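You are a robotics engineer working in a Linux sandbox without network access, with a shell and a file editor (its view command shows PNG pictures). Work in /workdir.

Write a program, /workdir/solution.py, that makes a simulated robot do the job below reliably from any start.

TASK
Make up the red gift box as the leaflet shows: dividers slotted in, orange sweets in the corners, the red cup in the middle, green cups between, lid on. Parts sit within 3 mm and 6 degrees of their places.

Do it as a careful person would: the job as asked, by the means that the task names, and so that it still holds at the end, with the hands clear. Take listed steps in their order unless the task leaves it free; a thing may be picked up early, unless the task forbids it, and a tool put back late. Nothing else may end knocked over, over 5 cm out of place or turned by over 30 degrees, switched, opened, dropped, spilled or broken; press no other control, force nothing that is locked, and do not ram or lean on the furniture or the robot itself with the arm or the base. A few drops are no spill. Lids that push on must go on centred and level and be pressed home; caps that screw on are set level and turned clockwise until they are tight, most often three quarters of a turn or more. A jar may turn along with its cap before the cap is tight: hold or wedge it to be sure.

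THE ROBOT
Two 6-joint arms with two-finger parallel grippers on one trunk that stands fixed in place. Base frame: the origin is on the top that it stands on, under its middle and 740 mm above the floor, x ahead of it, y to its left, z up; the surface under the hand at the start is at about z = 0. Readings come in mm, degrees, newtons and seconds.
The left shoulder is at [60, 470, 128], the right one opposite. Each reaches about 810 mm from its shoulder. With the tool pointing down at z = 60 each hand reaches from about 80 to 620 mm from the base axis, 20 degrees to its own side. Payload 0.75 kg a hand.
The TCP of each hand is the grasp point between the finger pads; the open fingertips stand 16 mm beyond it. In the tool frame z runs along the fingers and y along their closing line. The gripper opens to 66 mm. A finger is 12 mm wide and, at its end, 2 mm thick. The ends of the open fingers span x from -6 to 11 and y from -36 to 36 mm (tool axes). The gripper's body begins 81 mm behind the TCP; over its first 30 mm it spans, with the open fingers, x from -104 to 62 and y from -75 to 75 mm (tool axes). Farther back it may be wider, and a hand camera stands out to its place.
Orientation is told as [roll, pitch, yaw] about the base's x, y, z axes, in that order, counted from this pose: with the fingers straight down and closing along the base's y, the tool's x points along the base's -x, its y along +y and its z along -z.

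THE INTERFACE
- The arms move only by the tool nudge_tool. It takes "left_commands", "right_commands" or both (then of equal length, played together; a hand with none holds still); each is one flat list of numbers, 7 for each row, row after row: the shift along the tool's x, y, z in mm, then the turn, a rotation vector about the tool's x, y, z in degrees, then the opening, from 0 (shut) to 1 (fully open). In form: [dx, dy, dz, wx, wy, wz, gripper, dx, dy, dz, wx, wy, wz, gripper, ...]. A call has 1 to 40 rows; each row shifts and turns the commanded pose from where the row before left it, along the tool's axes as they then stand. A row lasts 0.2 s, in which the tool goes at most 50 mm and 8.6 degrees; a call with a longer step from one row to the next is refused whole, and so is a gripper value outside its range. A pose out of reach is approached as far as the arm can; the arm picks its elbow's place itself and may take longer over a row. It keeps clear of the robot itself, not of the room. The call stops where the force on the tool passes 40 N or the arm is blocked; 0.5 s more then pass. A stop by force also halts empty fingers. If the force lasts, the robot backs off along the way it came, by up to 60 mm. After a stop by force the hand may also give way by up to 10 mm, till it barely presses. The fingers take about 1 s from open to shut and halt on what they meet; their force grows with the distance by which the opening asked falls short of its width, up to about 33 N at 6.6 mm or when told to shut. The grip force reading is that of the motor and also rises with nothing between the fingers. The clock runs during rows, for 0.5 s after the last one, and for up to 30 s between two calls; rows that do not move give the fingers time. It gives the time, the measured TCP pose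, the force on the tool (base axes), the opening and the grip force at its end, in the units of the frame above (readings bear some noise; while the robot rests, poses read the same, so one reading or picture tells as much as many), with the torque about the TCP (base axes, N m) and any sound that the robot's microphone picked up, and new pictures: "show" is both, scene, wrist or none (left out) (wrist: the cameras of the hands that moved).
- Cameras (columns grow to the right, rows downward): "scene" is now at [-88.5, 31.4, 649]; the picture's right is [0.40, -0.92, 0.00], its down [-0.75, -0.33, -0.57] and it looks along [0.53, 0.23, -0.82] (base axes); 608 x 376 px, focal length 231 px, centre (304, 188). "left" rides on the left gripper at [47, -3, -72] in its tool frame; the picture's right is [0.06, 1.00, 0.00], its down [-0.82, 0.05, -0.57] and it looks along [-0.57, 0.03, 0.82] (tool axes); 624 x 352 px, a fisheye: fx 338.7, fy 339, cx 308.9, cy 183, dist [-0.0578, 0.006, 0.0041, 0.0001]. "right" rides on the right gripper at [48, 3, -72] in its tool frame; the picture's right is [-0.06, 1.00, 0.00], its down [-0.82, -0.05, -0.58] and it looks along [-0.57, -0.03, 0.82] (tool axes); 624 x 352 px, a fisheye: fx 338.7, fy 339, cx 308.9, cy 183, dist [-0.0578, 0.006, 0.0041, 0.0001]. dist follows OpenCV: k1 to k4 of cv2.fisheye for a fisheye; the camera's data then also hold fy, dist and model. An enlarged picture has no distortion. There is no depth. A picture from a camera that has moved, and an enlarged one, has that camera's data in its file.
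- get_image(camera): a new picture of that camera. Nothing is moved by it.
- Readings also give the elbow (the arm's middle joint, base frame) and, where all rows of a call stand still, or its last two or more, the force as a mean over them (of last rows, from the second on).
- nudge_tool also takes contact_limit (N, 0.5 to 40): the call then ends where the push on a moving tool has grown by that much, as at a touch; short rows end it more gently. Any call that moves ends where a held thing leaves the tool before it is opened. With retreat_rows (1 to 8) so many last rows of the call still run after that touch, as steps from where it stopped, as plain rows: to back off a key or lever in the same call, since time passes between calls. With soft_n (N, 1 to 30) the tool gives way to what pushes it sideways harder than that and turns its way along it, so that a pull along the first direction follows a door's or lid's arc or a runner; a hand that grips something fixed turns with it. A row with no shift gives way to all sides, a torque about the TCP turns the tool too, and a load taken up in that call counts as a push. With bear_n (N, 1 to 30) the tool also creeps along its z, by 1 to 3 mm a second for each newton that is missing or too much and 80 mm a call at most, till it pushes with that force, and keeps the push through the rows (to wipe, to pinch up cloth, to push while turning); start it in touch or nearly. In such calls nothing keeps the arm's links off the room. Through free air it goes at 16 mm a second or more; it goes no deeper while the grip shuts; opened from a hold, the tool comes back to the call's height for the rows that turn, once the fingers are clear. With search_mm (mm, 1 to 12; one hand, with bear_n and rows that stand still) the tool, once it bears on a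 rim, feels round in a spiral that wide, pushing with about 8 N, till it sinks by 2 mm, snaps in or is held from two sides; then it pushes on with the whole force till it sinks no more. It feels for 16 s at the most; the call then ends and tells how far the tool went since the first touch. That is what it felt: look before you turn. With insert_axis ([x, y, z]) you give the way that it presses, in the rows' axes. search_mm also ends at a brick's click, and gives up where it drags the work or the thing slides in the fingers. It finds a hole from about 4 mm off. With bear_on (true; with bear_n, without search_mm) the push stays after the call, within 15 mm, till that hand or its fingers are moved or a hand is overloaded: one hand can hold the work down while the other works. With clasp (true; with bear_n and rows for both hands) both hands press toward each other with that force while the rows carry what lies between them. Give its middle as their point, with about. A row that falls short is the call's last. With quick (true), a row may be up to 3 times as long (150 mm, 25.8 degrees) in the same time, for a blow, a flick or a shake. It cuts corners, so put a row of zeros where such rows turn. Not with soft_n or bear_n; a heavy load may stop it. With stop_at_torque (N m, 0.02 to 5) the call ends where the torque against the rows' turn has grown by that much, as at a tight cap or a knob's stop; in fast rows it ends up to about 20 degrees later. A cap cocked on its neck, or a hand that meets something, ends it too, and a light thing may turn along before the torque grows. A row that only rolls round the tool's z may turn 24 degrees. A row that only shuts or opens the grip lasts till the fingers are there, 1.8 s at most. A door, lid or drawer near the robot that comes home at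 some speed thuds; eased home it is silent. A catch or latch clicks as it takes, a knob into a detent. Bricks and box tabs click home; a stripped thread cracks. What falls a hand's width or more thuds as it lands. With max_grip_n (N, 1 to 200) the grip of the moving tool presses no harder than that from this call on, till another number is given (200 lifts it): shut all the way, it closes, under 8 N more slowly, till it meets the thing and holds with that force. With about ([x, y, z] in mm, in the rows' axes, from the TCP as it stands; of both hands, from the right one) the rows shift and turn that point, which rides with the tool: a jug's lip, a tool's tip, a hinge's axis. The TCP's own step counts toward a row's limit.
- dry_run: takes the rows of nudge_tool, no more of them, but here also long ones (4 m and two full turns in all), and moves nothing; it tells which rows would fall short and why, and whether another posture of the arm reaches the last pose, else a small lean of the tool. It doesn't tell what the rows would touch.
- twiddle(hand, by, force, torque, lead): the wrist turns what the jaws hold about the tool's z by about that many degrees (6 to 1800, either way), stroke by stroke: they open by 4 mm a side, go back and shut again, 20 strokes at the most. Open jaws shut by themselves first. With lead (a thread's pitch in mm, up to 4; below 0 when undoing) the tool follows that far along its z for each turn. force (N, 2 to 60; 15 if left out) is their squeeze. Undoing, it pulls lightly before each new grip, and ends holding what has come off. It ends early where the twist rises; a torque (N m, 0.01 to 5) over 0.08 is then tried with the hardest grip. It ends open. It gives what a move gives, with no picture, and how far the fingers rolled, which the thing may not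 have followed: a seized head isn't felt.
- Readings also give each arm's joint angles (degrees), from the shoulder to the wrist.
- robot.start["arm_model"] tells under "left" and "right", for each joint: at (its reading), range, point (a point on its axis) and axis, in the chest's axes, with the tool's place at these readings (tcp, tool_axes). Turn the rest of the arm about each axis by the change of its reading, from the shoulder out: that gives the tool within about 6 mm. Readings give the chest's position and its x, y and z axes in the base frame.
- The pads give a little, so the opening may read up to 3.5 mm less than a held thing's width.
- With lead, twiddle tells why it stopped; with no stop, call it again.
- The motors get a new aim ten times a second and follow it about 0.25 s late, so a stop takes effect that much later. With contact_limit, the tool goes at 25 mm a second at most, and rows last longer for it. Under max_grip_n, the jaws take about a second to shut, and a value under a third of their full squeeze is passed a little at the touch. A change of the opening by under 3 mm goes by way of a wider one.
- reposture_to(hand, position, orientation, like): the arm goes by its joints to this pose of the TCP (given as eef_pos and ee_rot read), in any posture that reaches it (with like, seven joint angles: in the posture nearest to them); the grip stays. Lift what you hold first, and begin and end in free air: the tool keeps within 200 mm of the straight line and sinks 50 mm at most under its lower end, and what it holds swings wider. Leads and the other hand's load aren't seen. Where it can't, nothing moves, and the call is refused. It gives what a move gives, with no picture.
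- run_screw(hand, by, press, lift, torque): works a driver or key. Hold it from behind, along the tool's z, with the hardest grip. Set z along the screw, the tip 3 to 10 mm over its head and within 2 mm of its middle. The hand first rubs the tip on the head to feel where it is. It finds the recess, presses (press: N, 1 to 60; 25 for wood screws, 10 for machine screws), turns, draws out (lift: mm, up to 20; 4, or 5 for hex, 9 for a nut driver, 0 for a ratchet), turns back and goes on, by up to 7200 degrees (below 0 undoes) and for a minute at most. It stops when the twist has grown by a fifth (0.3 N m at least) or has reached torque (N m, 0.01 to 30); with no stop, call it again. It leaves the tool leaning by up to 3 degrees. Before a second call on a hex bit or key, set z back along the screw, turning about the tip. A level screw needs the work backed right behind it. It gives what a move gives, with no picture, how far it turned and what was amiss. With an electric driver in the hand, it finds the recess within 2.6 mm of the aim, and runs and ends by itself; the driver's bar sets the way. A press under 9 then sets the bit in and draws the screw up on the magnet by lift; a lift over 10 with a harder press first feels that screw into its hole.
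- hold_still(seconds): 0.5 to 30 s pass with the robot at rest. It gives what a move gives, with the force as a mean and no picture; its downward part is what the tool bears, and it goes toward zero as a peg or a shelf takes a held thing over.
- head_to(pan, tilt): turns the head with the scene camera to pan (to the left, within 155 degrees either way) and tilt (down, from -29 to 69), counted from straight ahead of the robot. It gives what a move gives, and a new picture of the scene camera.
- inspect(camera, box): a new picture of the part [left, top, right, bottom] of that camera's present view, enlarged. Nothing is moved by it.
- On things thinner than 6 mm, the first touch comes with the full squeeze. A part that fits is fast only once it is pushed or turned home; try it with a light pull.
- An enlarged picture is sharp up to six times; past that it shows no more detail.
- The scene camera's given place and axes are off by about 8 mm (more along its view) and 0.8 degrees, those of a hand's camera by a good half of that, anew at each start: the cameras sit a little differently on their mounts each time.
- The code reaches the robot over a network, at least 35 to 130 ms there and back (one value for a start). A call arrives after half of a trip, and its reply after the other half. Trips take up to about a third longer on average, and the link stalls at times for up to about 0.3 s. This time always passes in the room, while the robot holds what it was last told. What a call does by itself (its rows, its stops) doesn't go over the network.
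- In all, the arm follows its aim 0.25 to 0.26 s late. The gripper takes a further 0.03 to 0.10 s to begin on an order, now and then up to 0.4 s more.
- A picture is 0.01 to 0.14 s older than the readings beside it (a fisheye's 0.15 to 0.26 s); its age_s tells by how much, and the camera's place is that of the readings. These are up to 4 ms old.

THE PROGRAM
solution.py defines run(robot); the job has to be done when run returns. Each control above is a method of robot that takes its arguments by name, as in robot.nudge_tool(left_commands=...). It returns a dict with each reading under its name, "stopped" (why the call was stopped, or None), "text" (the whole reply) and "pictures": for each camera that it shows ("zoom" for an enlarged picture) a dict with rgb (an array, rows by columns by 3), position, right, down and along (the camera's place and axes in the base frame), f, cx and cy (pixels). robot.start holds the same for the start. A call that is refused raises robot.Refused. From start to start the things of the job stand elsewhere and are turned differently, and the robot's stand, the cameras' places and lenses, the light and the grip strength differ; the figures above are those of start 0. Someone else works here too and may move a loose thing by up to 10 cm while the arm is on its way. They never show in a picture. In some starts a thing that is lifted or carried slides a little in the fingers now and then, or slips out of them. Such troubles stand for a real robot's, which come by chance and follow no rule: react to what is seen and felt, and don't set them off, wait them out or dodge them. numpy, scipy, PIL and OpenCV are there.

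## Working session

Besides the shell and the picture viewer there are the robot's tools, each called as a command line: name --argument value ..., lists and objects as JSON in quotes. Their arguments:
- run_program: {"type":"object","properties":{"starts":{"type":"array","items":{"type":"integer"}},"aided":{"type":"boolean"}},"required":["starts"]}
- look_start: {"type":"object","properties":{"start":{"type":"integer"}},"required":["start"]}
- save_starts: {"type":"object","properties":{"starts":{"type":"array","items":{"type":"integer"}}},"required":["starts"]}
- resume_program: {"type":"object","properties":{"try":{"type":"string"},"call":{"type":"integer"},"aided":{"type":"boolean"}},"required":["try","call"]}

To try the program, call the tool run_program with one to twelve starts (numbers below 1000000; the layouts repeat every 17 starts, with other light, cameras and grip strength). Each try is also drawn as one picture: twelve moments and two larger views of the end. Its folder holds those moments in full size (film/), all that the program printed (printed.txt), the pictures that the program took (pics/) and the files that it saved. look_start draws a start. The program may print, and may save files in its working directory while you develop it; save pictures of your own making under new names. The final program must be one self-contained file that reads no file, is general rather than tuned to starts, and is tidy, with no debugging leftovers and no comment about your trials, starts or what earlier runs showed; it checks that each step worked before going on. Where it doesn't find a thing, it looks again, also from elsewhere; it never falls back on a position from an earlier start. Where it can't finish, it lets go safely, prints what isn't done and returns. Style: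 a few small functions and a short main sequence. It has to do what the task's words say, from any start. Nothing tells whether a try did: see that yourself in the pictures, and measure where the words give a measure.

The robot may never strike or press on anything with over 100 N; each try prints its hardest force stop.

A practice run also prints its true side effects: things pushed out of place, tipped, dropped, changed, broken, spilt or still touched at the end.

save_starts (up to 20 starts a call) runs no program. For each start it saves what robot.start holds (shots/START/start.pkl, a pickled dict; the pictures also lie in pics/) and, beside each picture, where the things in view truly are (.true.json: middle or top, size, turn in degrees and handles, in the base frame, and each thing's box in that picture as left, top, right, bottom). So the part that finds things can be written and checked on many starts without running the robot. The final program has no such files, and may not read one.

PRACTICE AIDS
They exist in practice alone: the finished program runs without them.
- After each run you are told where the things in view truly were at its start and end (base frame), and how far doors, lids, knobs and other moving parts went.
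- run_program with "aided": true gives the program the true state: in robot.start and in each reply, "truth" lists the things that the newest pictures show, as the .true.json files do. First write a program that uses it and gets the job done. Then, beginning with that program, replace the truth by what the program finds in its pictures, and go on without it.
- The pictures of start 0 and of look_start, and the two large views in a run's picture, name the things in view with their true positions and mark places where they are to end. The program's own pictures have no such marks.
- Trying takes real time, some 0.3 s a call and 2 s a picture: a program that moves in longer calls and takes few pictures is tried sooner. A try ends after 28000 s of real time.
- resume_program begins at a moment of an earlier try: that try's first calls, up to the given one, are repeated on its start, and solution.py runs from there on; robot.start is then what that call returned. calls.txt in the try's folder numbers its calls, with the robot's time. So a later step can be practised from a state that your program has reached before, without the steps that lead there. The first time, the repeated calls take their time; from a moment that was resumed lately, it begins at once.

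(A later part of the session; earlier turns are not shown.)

```bash
cd /workdir && ls && wc -l src/*.py && cat src/p1_geometry.py src/p2_vision.py
```

```text
build.sh
dev
pics
runs
shots
solution.py
src
start0
   82 src/p1_geometry.py
  391 src/p2_vision.py
  234 src/p3_arm.py
   91 src/p4_bench.py
  110 src/p5_dividers.py
  213 src/p6_sweets.py
   61 src/p7_lid.py
   43 src/p8_main.py
 1225 total
"""Make up the festival gift box in the leaflet's order: dividers, red cup, green cups, orange sweets, lid.

Things are located by fitting their outlines to the edges in the pictures. The box's rim is the common
reference that ties the scene camera and both hands together. Lengths are in mm and angles in degrees;
a pose is a 4 x 4 matrix.
"""
from collections import namedtuple
from itertools import product

import cv2
import numpy as np
from numpy.linalg import inv, norm
from scipy.optimize import least_squares
from scipy.spatial.transform import Rotation

BOX_HALF, LINING_HALF, RIM_Z, FLOOR_Z = 96.0, 87.15, 52.0, 6.0
GROOVE, GROOVE_MOUTH, CELL_PITCH = 29.5, 3.9, 59.0
DIVIDER_HALF = np.array([90.0, 1.5, 14.0])
RACK_Z = 22.0
LID_TOP_Z, LID_RIB, WINDOW_HALF = 11.0, 6.0, 70.0
CUP_RADIUS, CUP_FOOT_RADIUS, CUP_RIM_Z = 20.2, 17.0, 26.7
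BALL_RADIUS, BALL_Z, FOIL_RADIUS, FOIL_Z = 19.2, 20.0, 20.05, 15.0
FULL_GAP = 66.0
WOOD_COLOUR = np.array([1.0, 0.79, 0.55])


class Trouble(Exception):
    """A step did not work out."""


# ---------------------------------------------------------------- geometry

def pose(place=(0, 0, 0), yaw=0.0, pitch=0.0, roll=0.0):
    result = np.eye(4)
    result[:3, :3] = Rotation.from_euler("ZYX", [yaw, pitch, roll], degrees=True).as_matrix()
    result[:3, 3] = place
    return result


def twist(six):
    """The pose made of a shift and a rotation vector."""
    result = np.eye(4)
    result[:3, :3] = cv2.Rodrigues(np.radians(six[3:]))[0]
    result[:3, 3] = six[:3]
    return result


def untwist(frame):
    return np.r_[frame[:3, 3], Rotation.from_matrix(frame[:3, :3]).as_rotvec(degrees=True)]


def carry(frame, points):
    return np.asarray(points, float) @ frame[:3, :3].T + frame[:3, 3]


def raised(frame, height):
    return pose((0, 0, height)) @ frame


def distance(first, second):
    return norm((first - second)[:3, 3])


def yaw_of(frame):
    return np.degrees(np.arctan2(frame[1, 0], frame[0, 0]))


def wrap(angle, period=360.0):
    return (angle + period / 2) % period - period / 2


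def unit(vectors):
    return vectors / (norm(vectors, axis=-1, keepdims=True) + 1e-9)


def ramp(values, zero, one):
    return np.clip((values - zero) / (one - zero), 0, 1)


def grid(*axes):
    return np.stack(np.meshgrid(*axes, indexing="ij"), -1).astype(float)


# ---------------------------------------------------------------- pictures

def sample(image, pixels):
    pixels = pixels.astype(np.float32)
    return cv2.remap(image, pixels[..., 0], pixels[..., 1], cv2.INTER_LINEAR, borderMode=cv2.BORDER_REPLICATE)


def white_balance(picture):
    """The colour gains that give the wooden worktop its usual shade in this camera."""
    rgb = picture["rgb"].astype(np.float32)
    wood = rgb[(abs(cv2.cvtColor(rgb / 255, cv2.COLOR_RGB2HSV) - (31, 0.45, 0.7)) < (14, 0.2, 0.25)).all(-1)]
    return WOOD_COLOUR / np.median(wood / wood[:, :1], 0) if len(wood) > 5000 else np.ones(3)


class View:
    """A picture with its lens, its camera's pose and, for a hand camera, the fingers in front of it."""

    def __init__(self, picture, gains=1.0, frame=None, fingers=None):
        self.rgb = (picture["rgb"] * gains).astype(np.float32)
        self.focal = np.array([picture["f"], picture.get("fy", picture["f"])])
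        self.centre = np.array([picture["cx"], picture["cy"]]) - 0.5
        self.size = np.array(self.rgb.shape[1::-1])
        self.fisheye = [*picture["dist"][::-1], 1] if picture.get("model") == "fisheye" else None
        self.fingers = fingers
        self.frame = frame
        if frame is None:
            self.frame = pose(picture["position"])
            axes = np.column_stack([picture[name] for name in ("right", "down", "along")])
            self.frame[:3, :3] = Rotation.from_matrix(axes).as_matrix()
        hue, self.sat, self.val = cv2.split(
            cv2.cvtColor(cv2.GaussianBlur(self.rgb / 255, (0, 0), 0.7), cv2.COLOR_RGB2HSV))
        self.hue = wrap(hue - 90) + 90

    def pixels(self, points):
        local = (np.asarray(points, float) - self.frame[:3, 3]) @ self.frame[:3, :3]
        if self.fisheye is None:
            return local[..., :2] / np.maximum(local[..., 2:], 1) * self.focal + self.centre
        angle = np.arctan2(norm(local[..., :2], axis=-1, keepdims=True), local[..., 2:])
        return unit(local[..., :2]) * angle * np.polyval(self.fisheye, angle ** 2) * self.focal + self.centre

    def read(self, tone, points):
        return sample(tone(self).astype(np.float32), self.pixels(points)[None])[0]

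    def part(self, tone, middle, radius):
        """How much of a level disc has this tone."""
        disc = np.vstack([circle(middle, ring, count=4 * ring)[:, 0] for ring in range(1, radius + 1, 2)])
        return self.read(tone, disc).mean()

    def shows(self, points):
        """Which points lie inside the picture and not behind the camera's own fingers."""
        pixels = self.pixels(points)
        seen = ((pixels > 4) & (pixels < self.size - 5)).all(-1)
        if self.fingers is not None:
            hand, gap = self.fingers
            eye = self.frame[:3, 3]
            sight = eye + unit(points - eye)[..., None, :] * np.arange(30, 120, 3.0)[:, None]
            x, y, z = np.moveaxis(carry(inv(hand), sight), -1, 0)
            beside = abs(y) - gap / 2
            seen &= ~((z > -1) & (abs(x) < 6 + 0.38 * z) & (beside > 0.1 * z - 1) & (beside < 4 + 0.5 * z)).any(-1)
        return seen


def red_top(view):
    return ramp(abs(view.hue + 8), 28, 16) * ramp(view.sat, 0.08, 0.18) * view.val * 2


def gold(view):
    return (ramp(view.hue + 30 * view.sat, 50, 56) * ramp(view.hue, 29, 34) * ramp(view.hue, 80, 68)
            * ramp(view.sat, 0.1, 0.2))


def gold_top(view):
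    return gold(view) * ramp(view.hue, 30, 46) * view.val * 2


def shaded_gold(view):
    return gold_top(view) + ramp(view.hue, 10, 28) * ramp(view.hue, 80, 68) * ramp(view.sat, 0.1, 0.2) * view.val * 2


def red_or_gold_top(view):
    return red_top(view) + 2 * gold_top(view)


def wood(view):
    return ramp(abs(view.hue - 31), 12, 9) * ramp(abs(view.sat - 0.42), 0.19, 0.15)


def black(view):
    return ramp(view.val, 0.5, 0.2) * ramp(view.sat * view.val, 0.2, 0.1)


def orange(view):
    return ramp(abs(view.hue - 27), 14, 11) * ramp(view.sat, 0.55, 0.65) * ramp(view.val, 0.3, 0.5)


def green(view):
    return ramp(abs(view.hue - 120), 56, 48) * ramp(view.sat, 0.12, 0.22) * ramp(view.val, 0.6, 0.45)


def deep_red(view):
    return ramp(abs(view.hue), 16, 10) * ramp(view.sat, 0.35, 0.55) * ramp(view.val, 0.6, 0.45)


def pastry(view):
    return ramp(abs(view.hue - 36), 7, 5) * ramp(view.sat, 0.45, 0.55) * ramp(view.val, 0.4, 0.5)


def brown(view):
    return ramp(abs(view.hue - 21), 8, 6) * ramp(view.sat, 0.4, 0.5)


def fried(view):
    return ramp(abs(view.hue - 28), 19, 15) * ramp(view.sat, 0.35, 0.45) * ramp(view.val, 0.12, 0.2)


def rich(view):
    return np.maximum(ramp(view.sat, 0.5, 0.6), green(view))


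def orange_rim(view):
    return ramp(abs(view.hue - 22), 20, 12) * ramp(view.sat, 0.25, 0.8) * ramp(view.val, 0.05, 0.25)


def not_silver(view):
    return 4 - 4 * view.val * (1 - view.sat)


def green_rim(view):
    return 0.7 * green(view) + ramp(view.val, 0.8, 0.2)


def red_rim(view):
    return 0.7 * deep_red(view) + ramp(view.val, 0.8, 0.2)


# ---------------------------------------------------------------- outlines
# An outline is an array of samples in a thing's own frame: a point, the edge's direction and the way out.

def edge(start, end, outward, step=4.0):
    start, along = np.array(start, float), np.subtract(end, start)
    count = max(1, int(norm(along) / step))
    points = start + along * ((np.arange(count) + 0.5) / count)[:, None]
    return np.stack(np.broadcast_arrays(points, unit(along), np.array(outward, float)), 1)


def four_sides(edges):
    return np.vstack([np.vstack(edges) @ pose(yaw=turn)[:3, :3].T for turn in (0, 90, 180, 270)])


def circle(middle, radius, axis=(0, 0, 1.0), count=60):
    first = unit(np.cross(axis, (1, 0.3, 0)))
    angles = np.linspace(0, 2 * np.pi, count, endpoint=False)[:, None]
    spokes = np.cos(angles) * first + np.sin(angles) * np.cross(axis, first)
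    return np.stack([middle + radius * spokes, np.cross(axis, spokes), spokes], 1)


def box_outline(eye):
    edges = [edge((BOX_HALF, -92, RIM_Z), (BOX_HALF, 92, RIM_Z), (1, 0, 0))]
    edges += [edge((LINING_HALF, a, RIM_Z), (LINING_HALF, b, RIM_Z), (-1, 0, 0))
              for a, b in ((-83, -36), (-23, 23), (36, 83))]
    edges += [edge((88, groove + side * GROOVE_MOUTH, RIM_Z), (91, groove + side * GROOVE_MOUTH, RIM_Z),
                   (0, -side, 0), 1.0) for groove in (-GROOVE, GROOVE) for side in (-1, 1)]
    return four_sides(edges)


def divided_box_outline(eye):
    top = FLOOR_Z + 2 * DIVIDER_HALF[2]
    crests = [edge((x, -85, top), (x, 85, top), (np.sign(x - GROOVE), 0, 0), 8)
              for x in (GROOVE - DIVIDER_HALF[1], GROOVE + DIVIDER_HALF[1])]
    return np.vstack([box_outline(eye), four_sides(crests)])


def lid_outline(eye):
    return four_sides([edge((BOX_HALF, -92, LID_TOP_Z), (BOX_HALF, 92, LID_TOP_Z), (1, 0, 0)),
                       edge((WINDOW_HALF, -66, LID_TOP_Z), (WINDOW_HALF, 66, LID_TOP_Z), (-1, 0, 0))])


def crest_outline(eye):
    """A divider's narrow top face."""
    _, y, z = DIVIDER_HALF
    half = np.vstack([edge((-88, y, z), (88, y, z), (0, 1, 0)), edge((89, -1, z), (89, 1, z), (1, 0, 0), 0.4)])
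    return np.vstack([half, half * (-1, -1, 1)])


def divider_outline(eye):
    """A divider's silhouette, less the stretch that the fingers cover."""
    x, y, z = DIVIDER_HALF
    half = np.vstack([edge((14, 0, z), (87, 0, z), (0, 0, 1)), edge((8, 0, -z), (87, 0, -z), (0, 0, -1)),
                      edge((x, 0, -11), (x, 0, 11), (1, 0, 0), 2)])
    outline = np.vstack([half, half * (-1, 1, 1)])
    outline[:, 0, 1] = -y * np.sign(eye[1] * ((eye - outline[:, 0]) * outline[:, 2]).sum(1))
    return outline


def cup_outline(eye):
    """The arcs of the rim and of the foot that stand against the background."""
    rim, foot = circle((0, 0, CUP_RIM_Z), CUP_RADIUS), circle((0, 0, 0), CUP_FOOT_RADIUS)
    wall = rim[:, 2] - (0, 0, (CUP_RADIUS - CUP_FOOT_RADIUS) / CUP_RIM_Z)
    facing = ((eye - rim[:, 0]) * wall).sum(1) > 0
    return np.vstack([rim[~facing], foot[facing]])


def ball_outline(eye):
    sight = eye - (0, 0, BALL_Z)
    share = (BALL_RADIUS / norm(sight)) ** 2
    return circle((0, 0, BALL_Z) + share * sight, BALL_RADIUS * np.sqrt(1 - share), unit(sight))


def foil_outline(eye):
    return circle((0, 0, FOIL_Z), FOIL_RADIUS)


def finger_outline(eye):
    finger = np.vstack([edge((4, 33.15, 0), (-4, 33.15, 0), (0, -1, 0), 1.3),
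                        edge((6.3, 33.52, 3.6), (14.9, 35.92, 27), (0, -1, 0), 1.8),
                        edge((-5.7, 36.77, 3.6), (-10.5, 46.32, 27), (-1, 1, 0), 1.8)])
    return np.vstack([finger, finger * (1, -1, 1)])


# A footprint tells, for points of a thing's top view, where its colour has to be and where it must not.

def box_footprint(x, y):
    out = np.maximum(abs(x), abs(y))
    return abs(out - 90) < 4, abs(out - 102) < 4


def lid_footprint(x, y):
    out = np.maximum(abs(x), abs(y))
    return abs(out - 83) < 11, (abs(out - 102) < 4) | (abs(out - 60) < 8)


def divider_footprint(x, y):
    out = np.maximum((abs(x) - 88) / 4, abs(y))
    return out < 1.6, abs(out - 5) < 2


def sweet_footprint(x, y):
    return np.hypot(x, y) < 23, abs(np.hypot(x, y) - 38) < 4


Shape = namedtuple("Shape", "name tone outline colour footprint height yaws", defaults=[None] * 4)
FINGERS = Shape("fingers", black, finger_outline)
BOX = Shape("box", red_top, box_outline, red_top, box_footprint, RIM_Z, range(-45, 45, 3))
DIVIDED_BOX = Shape("box", red_or_gold_top, divided_box_outline)
LID = Shape("lid", red_top, lid_outline, red_top, lid_footprint, LID_TOP_Z, range(-45, 45, 3))
DIVIDER = Shape("divider", gold_top, crest_outline, gold_top, divider_footprint, 14, range(30, 150))
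LIFTED_DIVIDER = Shape("divider", gold, divider_outline)
SLOTTED_DIVIDER = Shape("divider", shaded_gold, crest_outline)
ANY_SWEET = Shape("sweet", None, None, rich, sweet_footprint, 17, [0])
RED_CUP = Shape("red cup", red_rim, cup_outline)
GREEN_CUP = Shape("green cup", green_rim, cup_outline)
LADDU = Shape("orange sweet", orange_rim, ball_outline)
LADDU_CASE = Shape("orange sweet", not_silver, foil_outline)


# ---------------------------------------------------------------- fitting outlines to pictures

def drawn(view, frame, outline):
    """The outline's pixels and their outward normals."""
    pixels, ahead, outside = (view.pixels(carry(frame, outline[:, 0] + 0.5 * step))
                              for step in (0, outline[:, 1], outline[:, 2]))
    normals = unit(ahead - pixels)[:, ::-1] * (-1, 1)
    return pixels, normals * np.sign((normals * (outside - pixels)).sum(1))[:, None]


def slid(tone, pixels, normals, reach):
    """The drawn outline, shifted, turned and scaled in the picture to where the tone steps most across it."""
    stride = 3.0 if reach > 30 else 1.5
    soft = cv2.GaussianBlur(tone, (0, 0), 0.6 * stride)
    steps = np.arange(-reach, reach + 1, stride)
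    shifts = grid(steps, steps).reshape(-1, 1, 2)
    middle, best, top = pixels.mean(0), pixels, 0.0
    for turn, scale in grid(np.arange(-2, 3), np.arange(-1, 2)).reshape(-1, 2) * min(reach, 50) / 50:
        moved = (pixels - middle) @ pose(yaw=2.5 * turn)[:2, :2] * (1 + 0.06 * scale) + middle + shifts
        contrast = sample(soft, moved - stride * normals) - sample(soft, moved + stride * normals)
        scores = contrast.clip(-0.5, 0.5).mean(1) * (1 - 0.1 * ((moved - pixels) ** 2).sum(2).mean(1) / reach ** 2)
        if scores.max() > top:
            best, top = moved[scores.argmax()], scores.max()
    return best


def edges_near(view, tone, pixels, normals, reach):
    """Where the tone falls off along each normal, to a fraction of a pixel, and whether it clearly does."""
    offsets = np.arange(-reach - 4, reach + 4.1, 0.5)
    lines = pixels[:, None] + normals[:, None] * offsets[:, None]
    fall = cv2.filter2D(sample(tone, lines), -1, np.r_[np.ones(4), 0, -np.ones(4)][None] / 4)
    at = (fall * np.exp(-0.5 * (offsets / reach) ** 2))[:, 8:-8].argmax(1) + 8
    rows = np.arange(len(pixels))
    colours = sample(view.rgb, lines)[rows[:, None], at[:, None] + np.arange(-5, 6)]
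    colours -= colours[:, -2:].mean(1, keepdims=True)
    inner = colours[:, :2].mean(1, keepdims=True)
    inside = ((colours * inner).sum(2) / ((inner ** 2).sum(2) + 1)).clip(0, 1)
    distance = offsets[at] + (inside[:, 1:-1].sum(1) - 4.5) / 2
    return pixels + normals * distance[:, None], fall[rows, at] > 0.2


Fit = namedtuple("Fit", "frame share")


def fit(views, shape, guess, spread, reach=0):
    """The pose at which the shape's outline meets the views' edges, and the share of it that does.

    spread tells how far the guess may be off along and about its own axes, reach how many pixels to search.
    """
    tones = [shape.tone(view).astype(np.float32) for view in views]
    spread, change, share = np.array(spread, float), np.zeros(6), 0.0
    for search in (7, 5, 3, 2):
        frame, matches, count = guess @ twist(change * spread), [], 0
        for view, tone in zip(views, tones):
            outline = shape.outline(carry(inv(frame), view.frame[:3, 3]))
            outline = outline[view.shows(carry(frame, outline[:, 0]))]
            if len(outline) > 8:
                pixels, normals = drawn(view, frame, outline)
                if reach and search == 7:
                    pixels = slid(tone, pixels, normals, reach)
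                found, clear = edges_near(view, tone, pixels, normals, search)
                matches.append((view, outline[clear, 0], found[clear], normals[clear]))
                count += len(outline)
        if not matches:
            return Fit(guess, 0.0)

        def misses(trial):
            moved = guess @ twist(trial * spread)
            return np.concatenate([((view.pixels(carry(moved, points)) - found) * normals).sum(1)
                                   for view, points, found, normals in matches])

        for width in np.array([reach + 8 if search == 7 else 1, 2, 1, 1, 1]) * search / 3:
            miss = misses(change)
            slopes = np.column_stack([(misses(change + 1e-3 * step) - miss) / 1e-3 for step in np.eye(6)])
            weighted = slopes.T * 0.4 / (1 + (miss / width) ** 2)
            change = change - np.linalg.solve(weighted @ slopes + np.eye(6), weighted @ miss + change)
        share = (abs(misses(change)) < 1.3).sum() / count
    return Fit(guess @ twist(change * spread), share)


def top_view(views, tone, height, step):
    """A level grid of points over the worktop, and the tone that the views show at each."""
    points = grid(np.arange(-60, 660, step), np.arange(-520, 520, step), [height])[:, :, 0]
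    top = np.zeros(points.shape[:2], np.float32)
    for view in views:
        top = np.where(view.shows(points), sample(tone(view).astype(np.float32), view.pixels(points)), top)
    return points, top


def tall_things(views):
    """The places where something coloured stands up as high as a hand's body."""
    layers = [top_view(views, rich, height, 8) for height in range(15, 110, 10)]
    return layers[0][0][cv2.blur(np.mean([top for _, top in layers], 0), (3, 3)) > 0.85]


def likely_places(views, shape, level, count):
    """The poses at this level where a top view of the worktop matches the shape's footprint best."""
    points, top = top_view(views, shape.colour, level + shape.height, 2)
    patch = grid(np.arange(-150, 151, 2), np.arange(-150, 151, 2), [0])[:, :, 0]
    scores, yaws = np.zeros_like(top), np.zeros_like(top)
    for yaw in shape.yaws:
        on, off = shape.footprint(*np.moveaxis(carry(pose(yaw=-yaw), patch)[..., :2], -1, 0))
        match = cv2.filter2D(top, -1, on / on.sum() - off / off.sum())
        yaws[match > scores] = yaw
        scores = np.maximum(scores, match)
    for _ in range(count):
        at = np.unravel_index(scores.argmax(), scores.shape)
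        if scores[at] > 0.08:
            frame = pose((*points[at][:2], level), yaws[at])
            scores[(abs(carry(inv(frame), points)[..., :2]) < (150 if shape is DIVIDER else 28, 28)).all(-1)] = 0
            yield frame


def central_view(views, point):
    return min(views, key=lambda view: abs(view.pixels(point) / view.size - 0.5).max())


def kind_of_sweet(view, frame):
    """Which sweet stands there, going by its mix of colours."""
    def part(tone):
        return view.part(tone, carry(frame, (0, 0, 17)), 23)

    if part(green) > 0.015 and part(pastry) > 0.2:
        return GREEN_CUP
    if part(deep_red) > 0.08 and part(brown) > 0.3:
        return RED_CUP
    return LADDU if part(orange) > 0.5 else None


def notches_up(view, divider):
    """Whether the divider's top face is broken where the notches are."""
    along = np.arange(-50, 51.0)
    crest = view.read(gold_top, carry(divider, grid(along, [0], DIVIDER_HALF[2:]).reshape(-1, 3)))
    return max(crest[abs(along - notch) < 6].min() for notch in (-GROOVE, GROOVE)) < 0.55 * np.median(crest)
```

```bash
cd /workdir && cat src/p3_arm.py src/p4_bench.py
```

```text
# ---------------------------------------------------------------- arms
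# A hand's frame lies between the fingertips: z runs back up the fingers, y along their closing line and
# x away from the camera. With the fingers straight down and no yaw it is parallel to the base frame.

TIPS_IN_TOOL = pose((3, 0, 16), pitch=180)
SINKING_LEAD = np.array([0, -0.05, -0.3, 0, 0, 0])
RISING_LEAD = np.array([0, -1.5, -0.9, 0, 0, 0])
TRAVEL_Z = 110.0


class Arm:
    """One arm, driven in joint space so that its joints' friction and its readings' errors can be offset."""

    def __init__(self, robot, side, readings):
        self.robot, self.side, self.readings = robot, side, readings
        model = robot.start["arm_model"][side]
        chain = np.array([model["point"][1], model["point"][3], model["point"][5], model["tcp"]])
        self.shoulder = chain[0] + robot.start["chest position"]
        self.upper, self.fore, self.palm = norm(np.diff(chain, axis=0), axis=1)
        self.errors, self.sightings = np.zeros(9), []
        self.limits = np.delete(model["range"], 2, axis=0).T
        self.opening, self.lead = FULL_GAP, SINKING_LEAD
        self.held = self.taken_at = None
        self.lens, self.gains = View(robot.start["pictures"][side]), white_balance(robot.start["pictures"][side])
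        self.mount = inv(self.hand) @ self.lens.frame
        self.restart()

    def forward(self, joints):
        elbow = pose(self.shoulder, *joints[:2]) @ pose((self.upper, 0, 0), 0, *joints[2:4])
        return elbow @ pose((self.fore, 0, 0), 0, *joints[4:]) @ pose((self.palm, 0, 0), pitch=90)

    def inverse(self, tool):
        wrist = carry(tool, (0, 0, -self.palm)) - self.shoulder
        bend = np.arccos(min(1, (wrist @ wrist - self.upper ** 2 - self.fore ** 2) / (2 * self.upper * self.fore)))
        lift = np.arcsin(unit(wrist)[2]) + np.arctan2(np.sin(bend), self.upper / self.fore + np.cos(bend))
        arm = np.degrees([np.arctan2(wrist[1], wrist[0]), -lift, bend])
        turn = inv(pose(yaw=arm[0], pitch=arm[1] + arm[2])) @ tool @ pose(pitch=-90)
        return np.r_[arm, Rotation.from_matrix(turn[:3, :3]).as_euler("XYX", degrees=True)]

    def hand_at(self, joints, errors):
        return pose(errors[6:]) @ self.forward(joints + errors[:6]) @ TIPS_IN_TOOL

    def joints_for(self, hand):
        return self.inverse(pose(-self.errors[6:]) @ hand @ inv(TIPS_IN_TOOL)) - self.errors[:6]

    def reaches(self, *hands):
        joints = np.array([self.joints_for(hand) for hand in hands])
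        return ((joints > self.limits[0] + 4) & (joints < self.limits[1] - 4)).all() and joints[:, 2].min() > 22

    @property
    def joints(self):
        tool = pose(self.readings[self.side + "_eef_pos"], *self.readings[self.side + "_ee_rot"][::-1])
        return self.inverse(tool @ pose(pitch=180))

    @property
    def gap(self):
        return self.readings[self.side + "_finger_gap"]

    @property
    def hand(self):
        return self.hand_at(self.joints, self.errors)

    @property
    def load(self):
        """The pose of the thing in the fingers."""
        return self.hand @ self.held

    def restart(self):
        """Give the arm an absolute aim where it stands, from which the relative rows can be counted."""
        self.aim = self.joints + SINKING_LEAD
        tool = self.forward(self.aim) @ pose(pitch=180)
        angles = Rotation.from_matrix(tool[:3, :3]).as_euler("xyz", degrees=True)
        self.readings.update(self.robot.reposture_to(
            hand=self.side, position=tool[:3, 3].tolist(), orientation=angles.tolist(),
            like=list(self.readings[self.side + "_joint angles"])))

    def play(self, path, **options):
        """Command these joint angles, one row each."""
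        tools = [self.forward(joints) for joints in [self.aim, *path]]
        rows = [[*untwist(inv(a) @ b), self.opening / FULL_GAP] for a, b in zip(tools, tools[1:])]
        for first in range(0, len(rows), 40):
            commands = {self.side + "_commands": np.ravel(rows[first:first + 40]).tolist()}
            reply = self.robot.nudge_tool(**commands, **options)
            self.readings.update(reply)
            if "left the tool" in reply["text"]:
                self.held = None
            if reply["stopped"] or "out of reach" in reply["text"]:
                self.restart()
                raise Trouble(reply["stopped"] or "the hand fell short of its aim")
        self.aim = path[-1]

    def line(self, *hands, step=12.0):
        """Move the hand through these poses along straight lines."""
        path = []
        for start, end in zip([self.hand, *hands], hands):
            change = untwist(inv(start) @ end)
            count = int(max(norm(change[:3]) / step, norm(change[3:]) / 3)) + 1
            path += [self.joints_for(start @ twist(change * (row + 1) / count)) for row in range(count)]
        self.play(path + self.lead)

    def slide(self, height, lead, step):
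        heights = np.linspace(0, height, int(abs(height) / step) + 2)[1:]
        self.play([lead + self.joints_for(raised(self.hand, rise)) for rise in heights])

    def lift(self, height):
        self.slide(height, np.where(RISING_LEAD, RISING_LEAD, self.aim - self.joints), 8)

    def sink(self, depth):
        self.slide(-depth, self.aim - self.joints, 4)

    def is_at(self, hand, within):
        miss = carry(pose(yaw=-yaw_of(hand)), (self.hand - hand)[:3, 3])
        return (abs(miss) < within).all() and abs(untwist(inv(hand) @ self.hand)[3:]).max() < 0.5 * within[1]

    def hop(self, joints):
        """A rise of shoulder and elbow, with the wrist turned so that the fingertips go straight up."""
        def change(wrist):
            return np.r_[0, -2.5, -1.2, wrist, 0]

        def drift(wrist):
            return (self.hand_at(joints + change(wrist), self.errors) - self.hand_at(joints, self.errors))[:2, 3]

        return change(least_squares(drift, (0, 2)).x)

    def settle(self, hand, within):
        """Bring the hand there. Friction is only even while it sinks, so each correction begins with a hop."""
        self.line(hand, step=8)
        goal = self.joints_for(hand)
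        for _ in range(8):
            if self.is_at(hand, within):
                return
            self.play(goal + self.lead + np.outer((1, 1, 0.5, 0), self.hop(goal)))
            self.lead = (self.lead + 0.5 * (goal - self.joints)).clip(-1.3, 0.7)

    def swing(self, hand):
        """Go there by the joints. The wrist rolls at the end of the way that is farther from the worktop's edges."""
        goal, path = self.joints_for(hand) + SINKING_LEAD, [self.aim]
        roll_first = abs(self.hand[0, 3] - 270) < abs(hand[0, 3] - 270)
        extra = np.r_[np.zeros(5), (goal - self.aim)[5] - (goal - self.aim)[5].clip(-45, 45)]
        for joints in (self.aim + extra if roll_first else goal - extra, goal):
            tools = [self.forward(between) for between in np.linspace(path[-1], joints, 9)]
            steps = np.array([untwist(inv(a) @ b) for a, b in zip(tools, tools[1:])])
            count = int(8 * max(norm(steps[:, :3], axis=1).max() / 35, norm(steps[:, 3:], axis=1).max() / 8)) + 1
            path += list(np.linspace(path[-1], joints, count + 1)[1:])
        self.lead = SINKING_LEAD
        self.play(path[1:] + [goal])

    def go(self, hand):
        """Rise clear of the work, cross over and come down to this pose."""
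        if self.hand[2, 3] < TRAVEL_Z - 12:
            self.lift(TRAVEL_Z - self.hand[2, 3])
        self.swing(raised(hand, max(0, TRAVEL_Z - hand[2, 3])))
        if hand[2, 3] < TRAVEL_Z:
            self.line(hand, hand)

    def park(self):
        """Get out of the scene camera's and the other arm's way."""
        home = pose((300, self.shoulder[1] * 1.05, 230))
        if distance(self.hand, home) > 50:
            self.go(pose((260, self.shoulder[1] * 0.5, 200), yaw=-np.sign(self.shoulder[1]) * 45))
            self.swing(home)
            self.restart()

    def grip(self, opening, force=200):
        self.opening = opening
        self.play([self.aim] * 3, max_grip_n=force)

    def take(self, thing, widths, force=200):
        """Shut the fingers on the thing at this pose, and tell whether they halt between these widths."""
        self.grip(0, force)
        if widths[0] < self.gap < widths[1]:
            self.held, self.taken_at = inv(self.hand) @ thing, self.hand
        return self.held is not None

    def let_go(self, margin=12):
        """Open by this much, draw back and open fully."""
        self.held = None
        self.grip(min(self.gap + margin, FULL_GAP))
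        self.lift(50)
        self.grip(FULL_GAP)

    def put_back(self):
        """Return a held thing to where it was taken from."""
        if self.held is not None:
            self.go(raised(self.taken_at, 30))
            self.settle(self.taken_at, (1, 1, 2))
            self.let_go()

    def view(self, point=None, radius=0.0):
        """A picture from the hand's camera, enlarged round a point if one is given."""
        if point is None:
            picture = self.robot.get_image(camera=self.side)["pictures"][self.side]
        else:
            whole = self.lens
            whole.frame = self.hand @ self.mount
            middle = whole.pixels(point)
            half = min(radius * whole.focal[0] / norm(point - whole.frame[:3, 3]), whole.size[1] / 2)
            middle = middle.clip(half, whole.size - half)
            box = [int(value) for value in (*(middle - half), *(middle + half))]
            picture = self.robot.inspect(camera=self.side, box=box)["pictures"]["zoom"]
        return View(picture, self.gains, self.hand @ self.mount, (self.hand, self.gap))

    def look_round(self):
        """Pictures of this arm's half of the worktop from several places."""
        side, back, views = np.sign(self.shoulder[1]), self.hand, []
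        for x, y, yaw in ((370, 270, 0), (190, 240, 0), (170, 270, -90)):
            self.go(pose((x, side * y, 220), side * yaw, 20))
            views.append(self.view())
        self.go(back)
        return views

    def find_fingers(self):
        """Work out where the camera sits from how it sees the open fingers."""
        view = self.view()
        view.fingers = None
        found = max((fit([view], FINGERS, self.hand @ pose((0.4 * depth, 0, -depth)), (8, 8, 8, 0.3, 0.3, 0.3), 40)
                     for depth in (-8, 0, 8)), key=lambda result: result.share)
        if found.share > 0.75:
            self.mount = inv(found.frame) @ view.frame
        return found.share > 0.75

    def learn(self, hand):
        """Refit the joints' and the shoulder's errors to all sightings so far, this true hand pose among them."""
        self.sightings.append((self.joints, inv(hand)))
        weights = np.r_[np.full(len(self.sightings) - 1, len(self.sightings) ** -0.5), 3]

        def misses(errors):
            off = [weight * untwist(seen @ self.hand_at(joints, errors)) / (2, 2, 2, 0.5, 0.5, 0.5)
                   for weight, (joints, seen) in zip(weights, self.sightings)]
            return np.concatenate([*off, errors / (1.5, 1.5, 2, 3, 3, 3, 6, 6, 3)])

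        self.errors = least_squares(misses, self.errors).x


# ---------------------------------------------------------------- the worktop

ON_TABLE = (8, 8, 0.01, 0.01, 0.01, 3)


def square(frame, half, z):
    return carry(frame, grid((-half, half), (-half, half), [z]).reshape(-1, 3))


class Bench:
    """Both arms, the scene camera and the box that they all refer to."""

    def __init__(self, robot):
        self.robot, readings = robot, dict(robot.start)
        self.arms = self.left, self.right = Arm(robot, "left", readings), Arm(robot, "right", readings)
        self.correction, self.box = np.eye(4), None
        self.sweets, self.tall, self.failures = [], [], []
        picture = robot.head_to(pan=0, tilt=62)["pictures"]["scene"]
        self.scene, self.gains = View(picture), white_balance(picture)

    def view(self, points):
        """The scene camera's picture, enlarged round these points."""
        pixels = self.scene.pixels(carry(inv(self.correction), points)).clip(0, self.scene.size)
        box = [int(value) for value in (*pixels.min(0), *pixels.max(0))]
        view = View(self.robot.inspect(camera="scene", box=box)["pictures"]["zoom"], self.gains)
        view.frame = self.correction @ view.frame
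        return view

    def park(self):
        for arm in self.arms:
            arm.park()

    def surveys(self):
        """Sets of views of the worktop: first the scene camera's, then those of each free hand."""
        yield [self.view(grid(xs, ys, [20]).reshape(-1, 3))
               for xs in ((-70, 260), (230, 640)) for ys in ((-500, 20), (-20, 500))]
        for arm in self.arms:
            if arm.held is None:
                yield from ([view] for view in arm.look_round())

    def find(self, shape, levels=(0,), spread=ON_TABLE, share=0.65, wanted=lambda frame: True):
        for views in self.surveys():
            for level in levels:
                for frame in likely_places(views, shape, level, 6):
                    found = fit(views, shape, frame, spread, 8)
                    if found.share > share and wanted(found.frame):
                        return found.frame
        raise Trouble(f"no fitting {shape.name} is in sight")

    def is_outside(self, point):
        return abs(carry(inv(self.box), point)[:2]).max() > BOX_HALF + 10

    def box_view(self):
        """A close view of the box, which also keeps its pose up to date."""
        for _ in range(2):
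            view = self.view(square(self.box, 120, RIM_Z))
            found = fit([view], BOX, self.box, ON_TABLE, 12)
            if found.share > 0.3:
                self.box = found.frame
                return view
            moved = self.find(BOX, share=0.3)
            self.box = moved @ pose(yaw=90 * round((yaw_of(self.box) - yaw_of(moved)) / 90))
        raise Trouble("the box is not in sight")

    def calibrate(self):
        """Find the box, level the scene camera on it and let each hand see it from several sides."""
        for arm in self.arms:
            arm.find_fingers()
            arm.park()
        loose = (15, 15, 10, 1, 1, 3)
        rough = self.find(BOX, spread=loose)
        seen = fit([self.view(square(rough, 120, RIM_Z))], BOX, rough, loose, 25).frame
        self.box = pose((*seen[:2, 3], 0), yaw_of(seen))
        self.correction = self.box @ inv(seen)
        for arm in self.arms:
            heading = np.degrees(np.arctan2(*(self.box[:2, 3] - arm.shoulder[:2])[::-1]))
            for turn, back, pitch in ((0, 70, 0), (-100, 20, 10), (100, 20, 10), (0, 130, -30)):
                hand = pose(self.box[:3, 3], heading + turn) @ pose((-back, 0, 130), pitch=pitch)
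                if arm.reaches(hand):
                    arm.go(hand)
                    self.sight(arm)
            arm.park()

    def sight(self, arm):
        """Tell the arm where its hand truly is, from how its camera sees the box."""
        found = fit([arm.view()], BOX, self.box, (20, 20, 15, 4, 4, 4), 25 if arm.sightings else 60)
        if found.share > 0.55:
            arm.learn(self.box @ inv(found.frame) @ arm.hand)
        return found.share > 0.55
```

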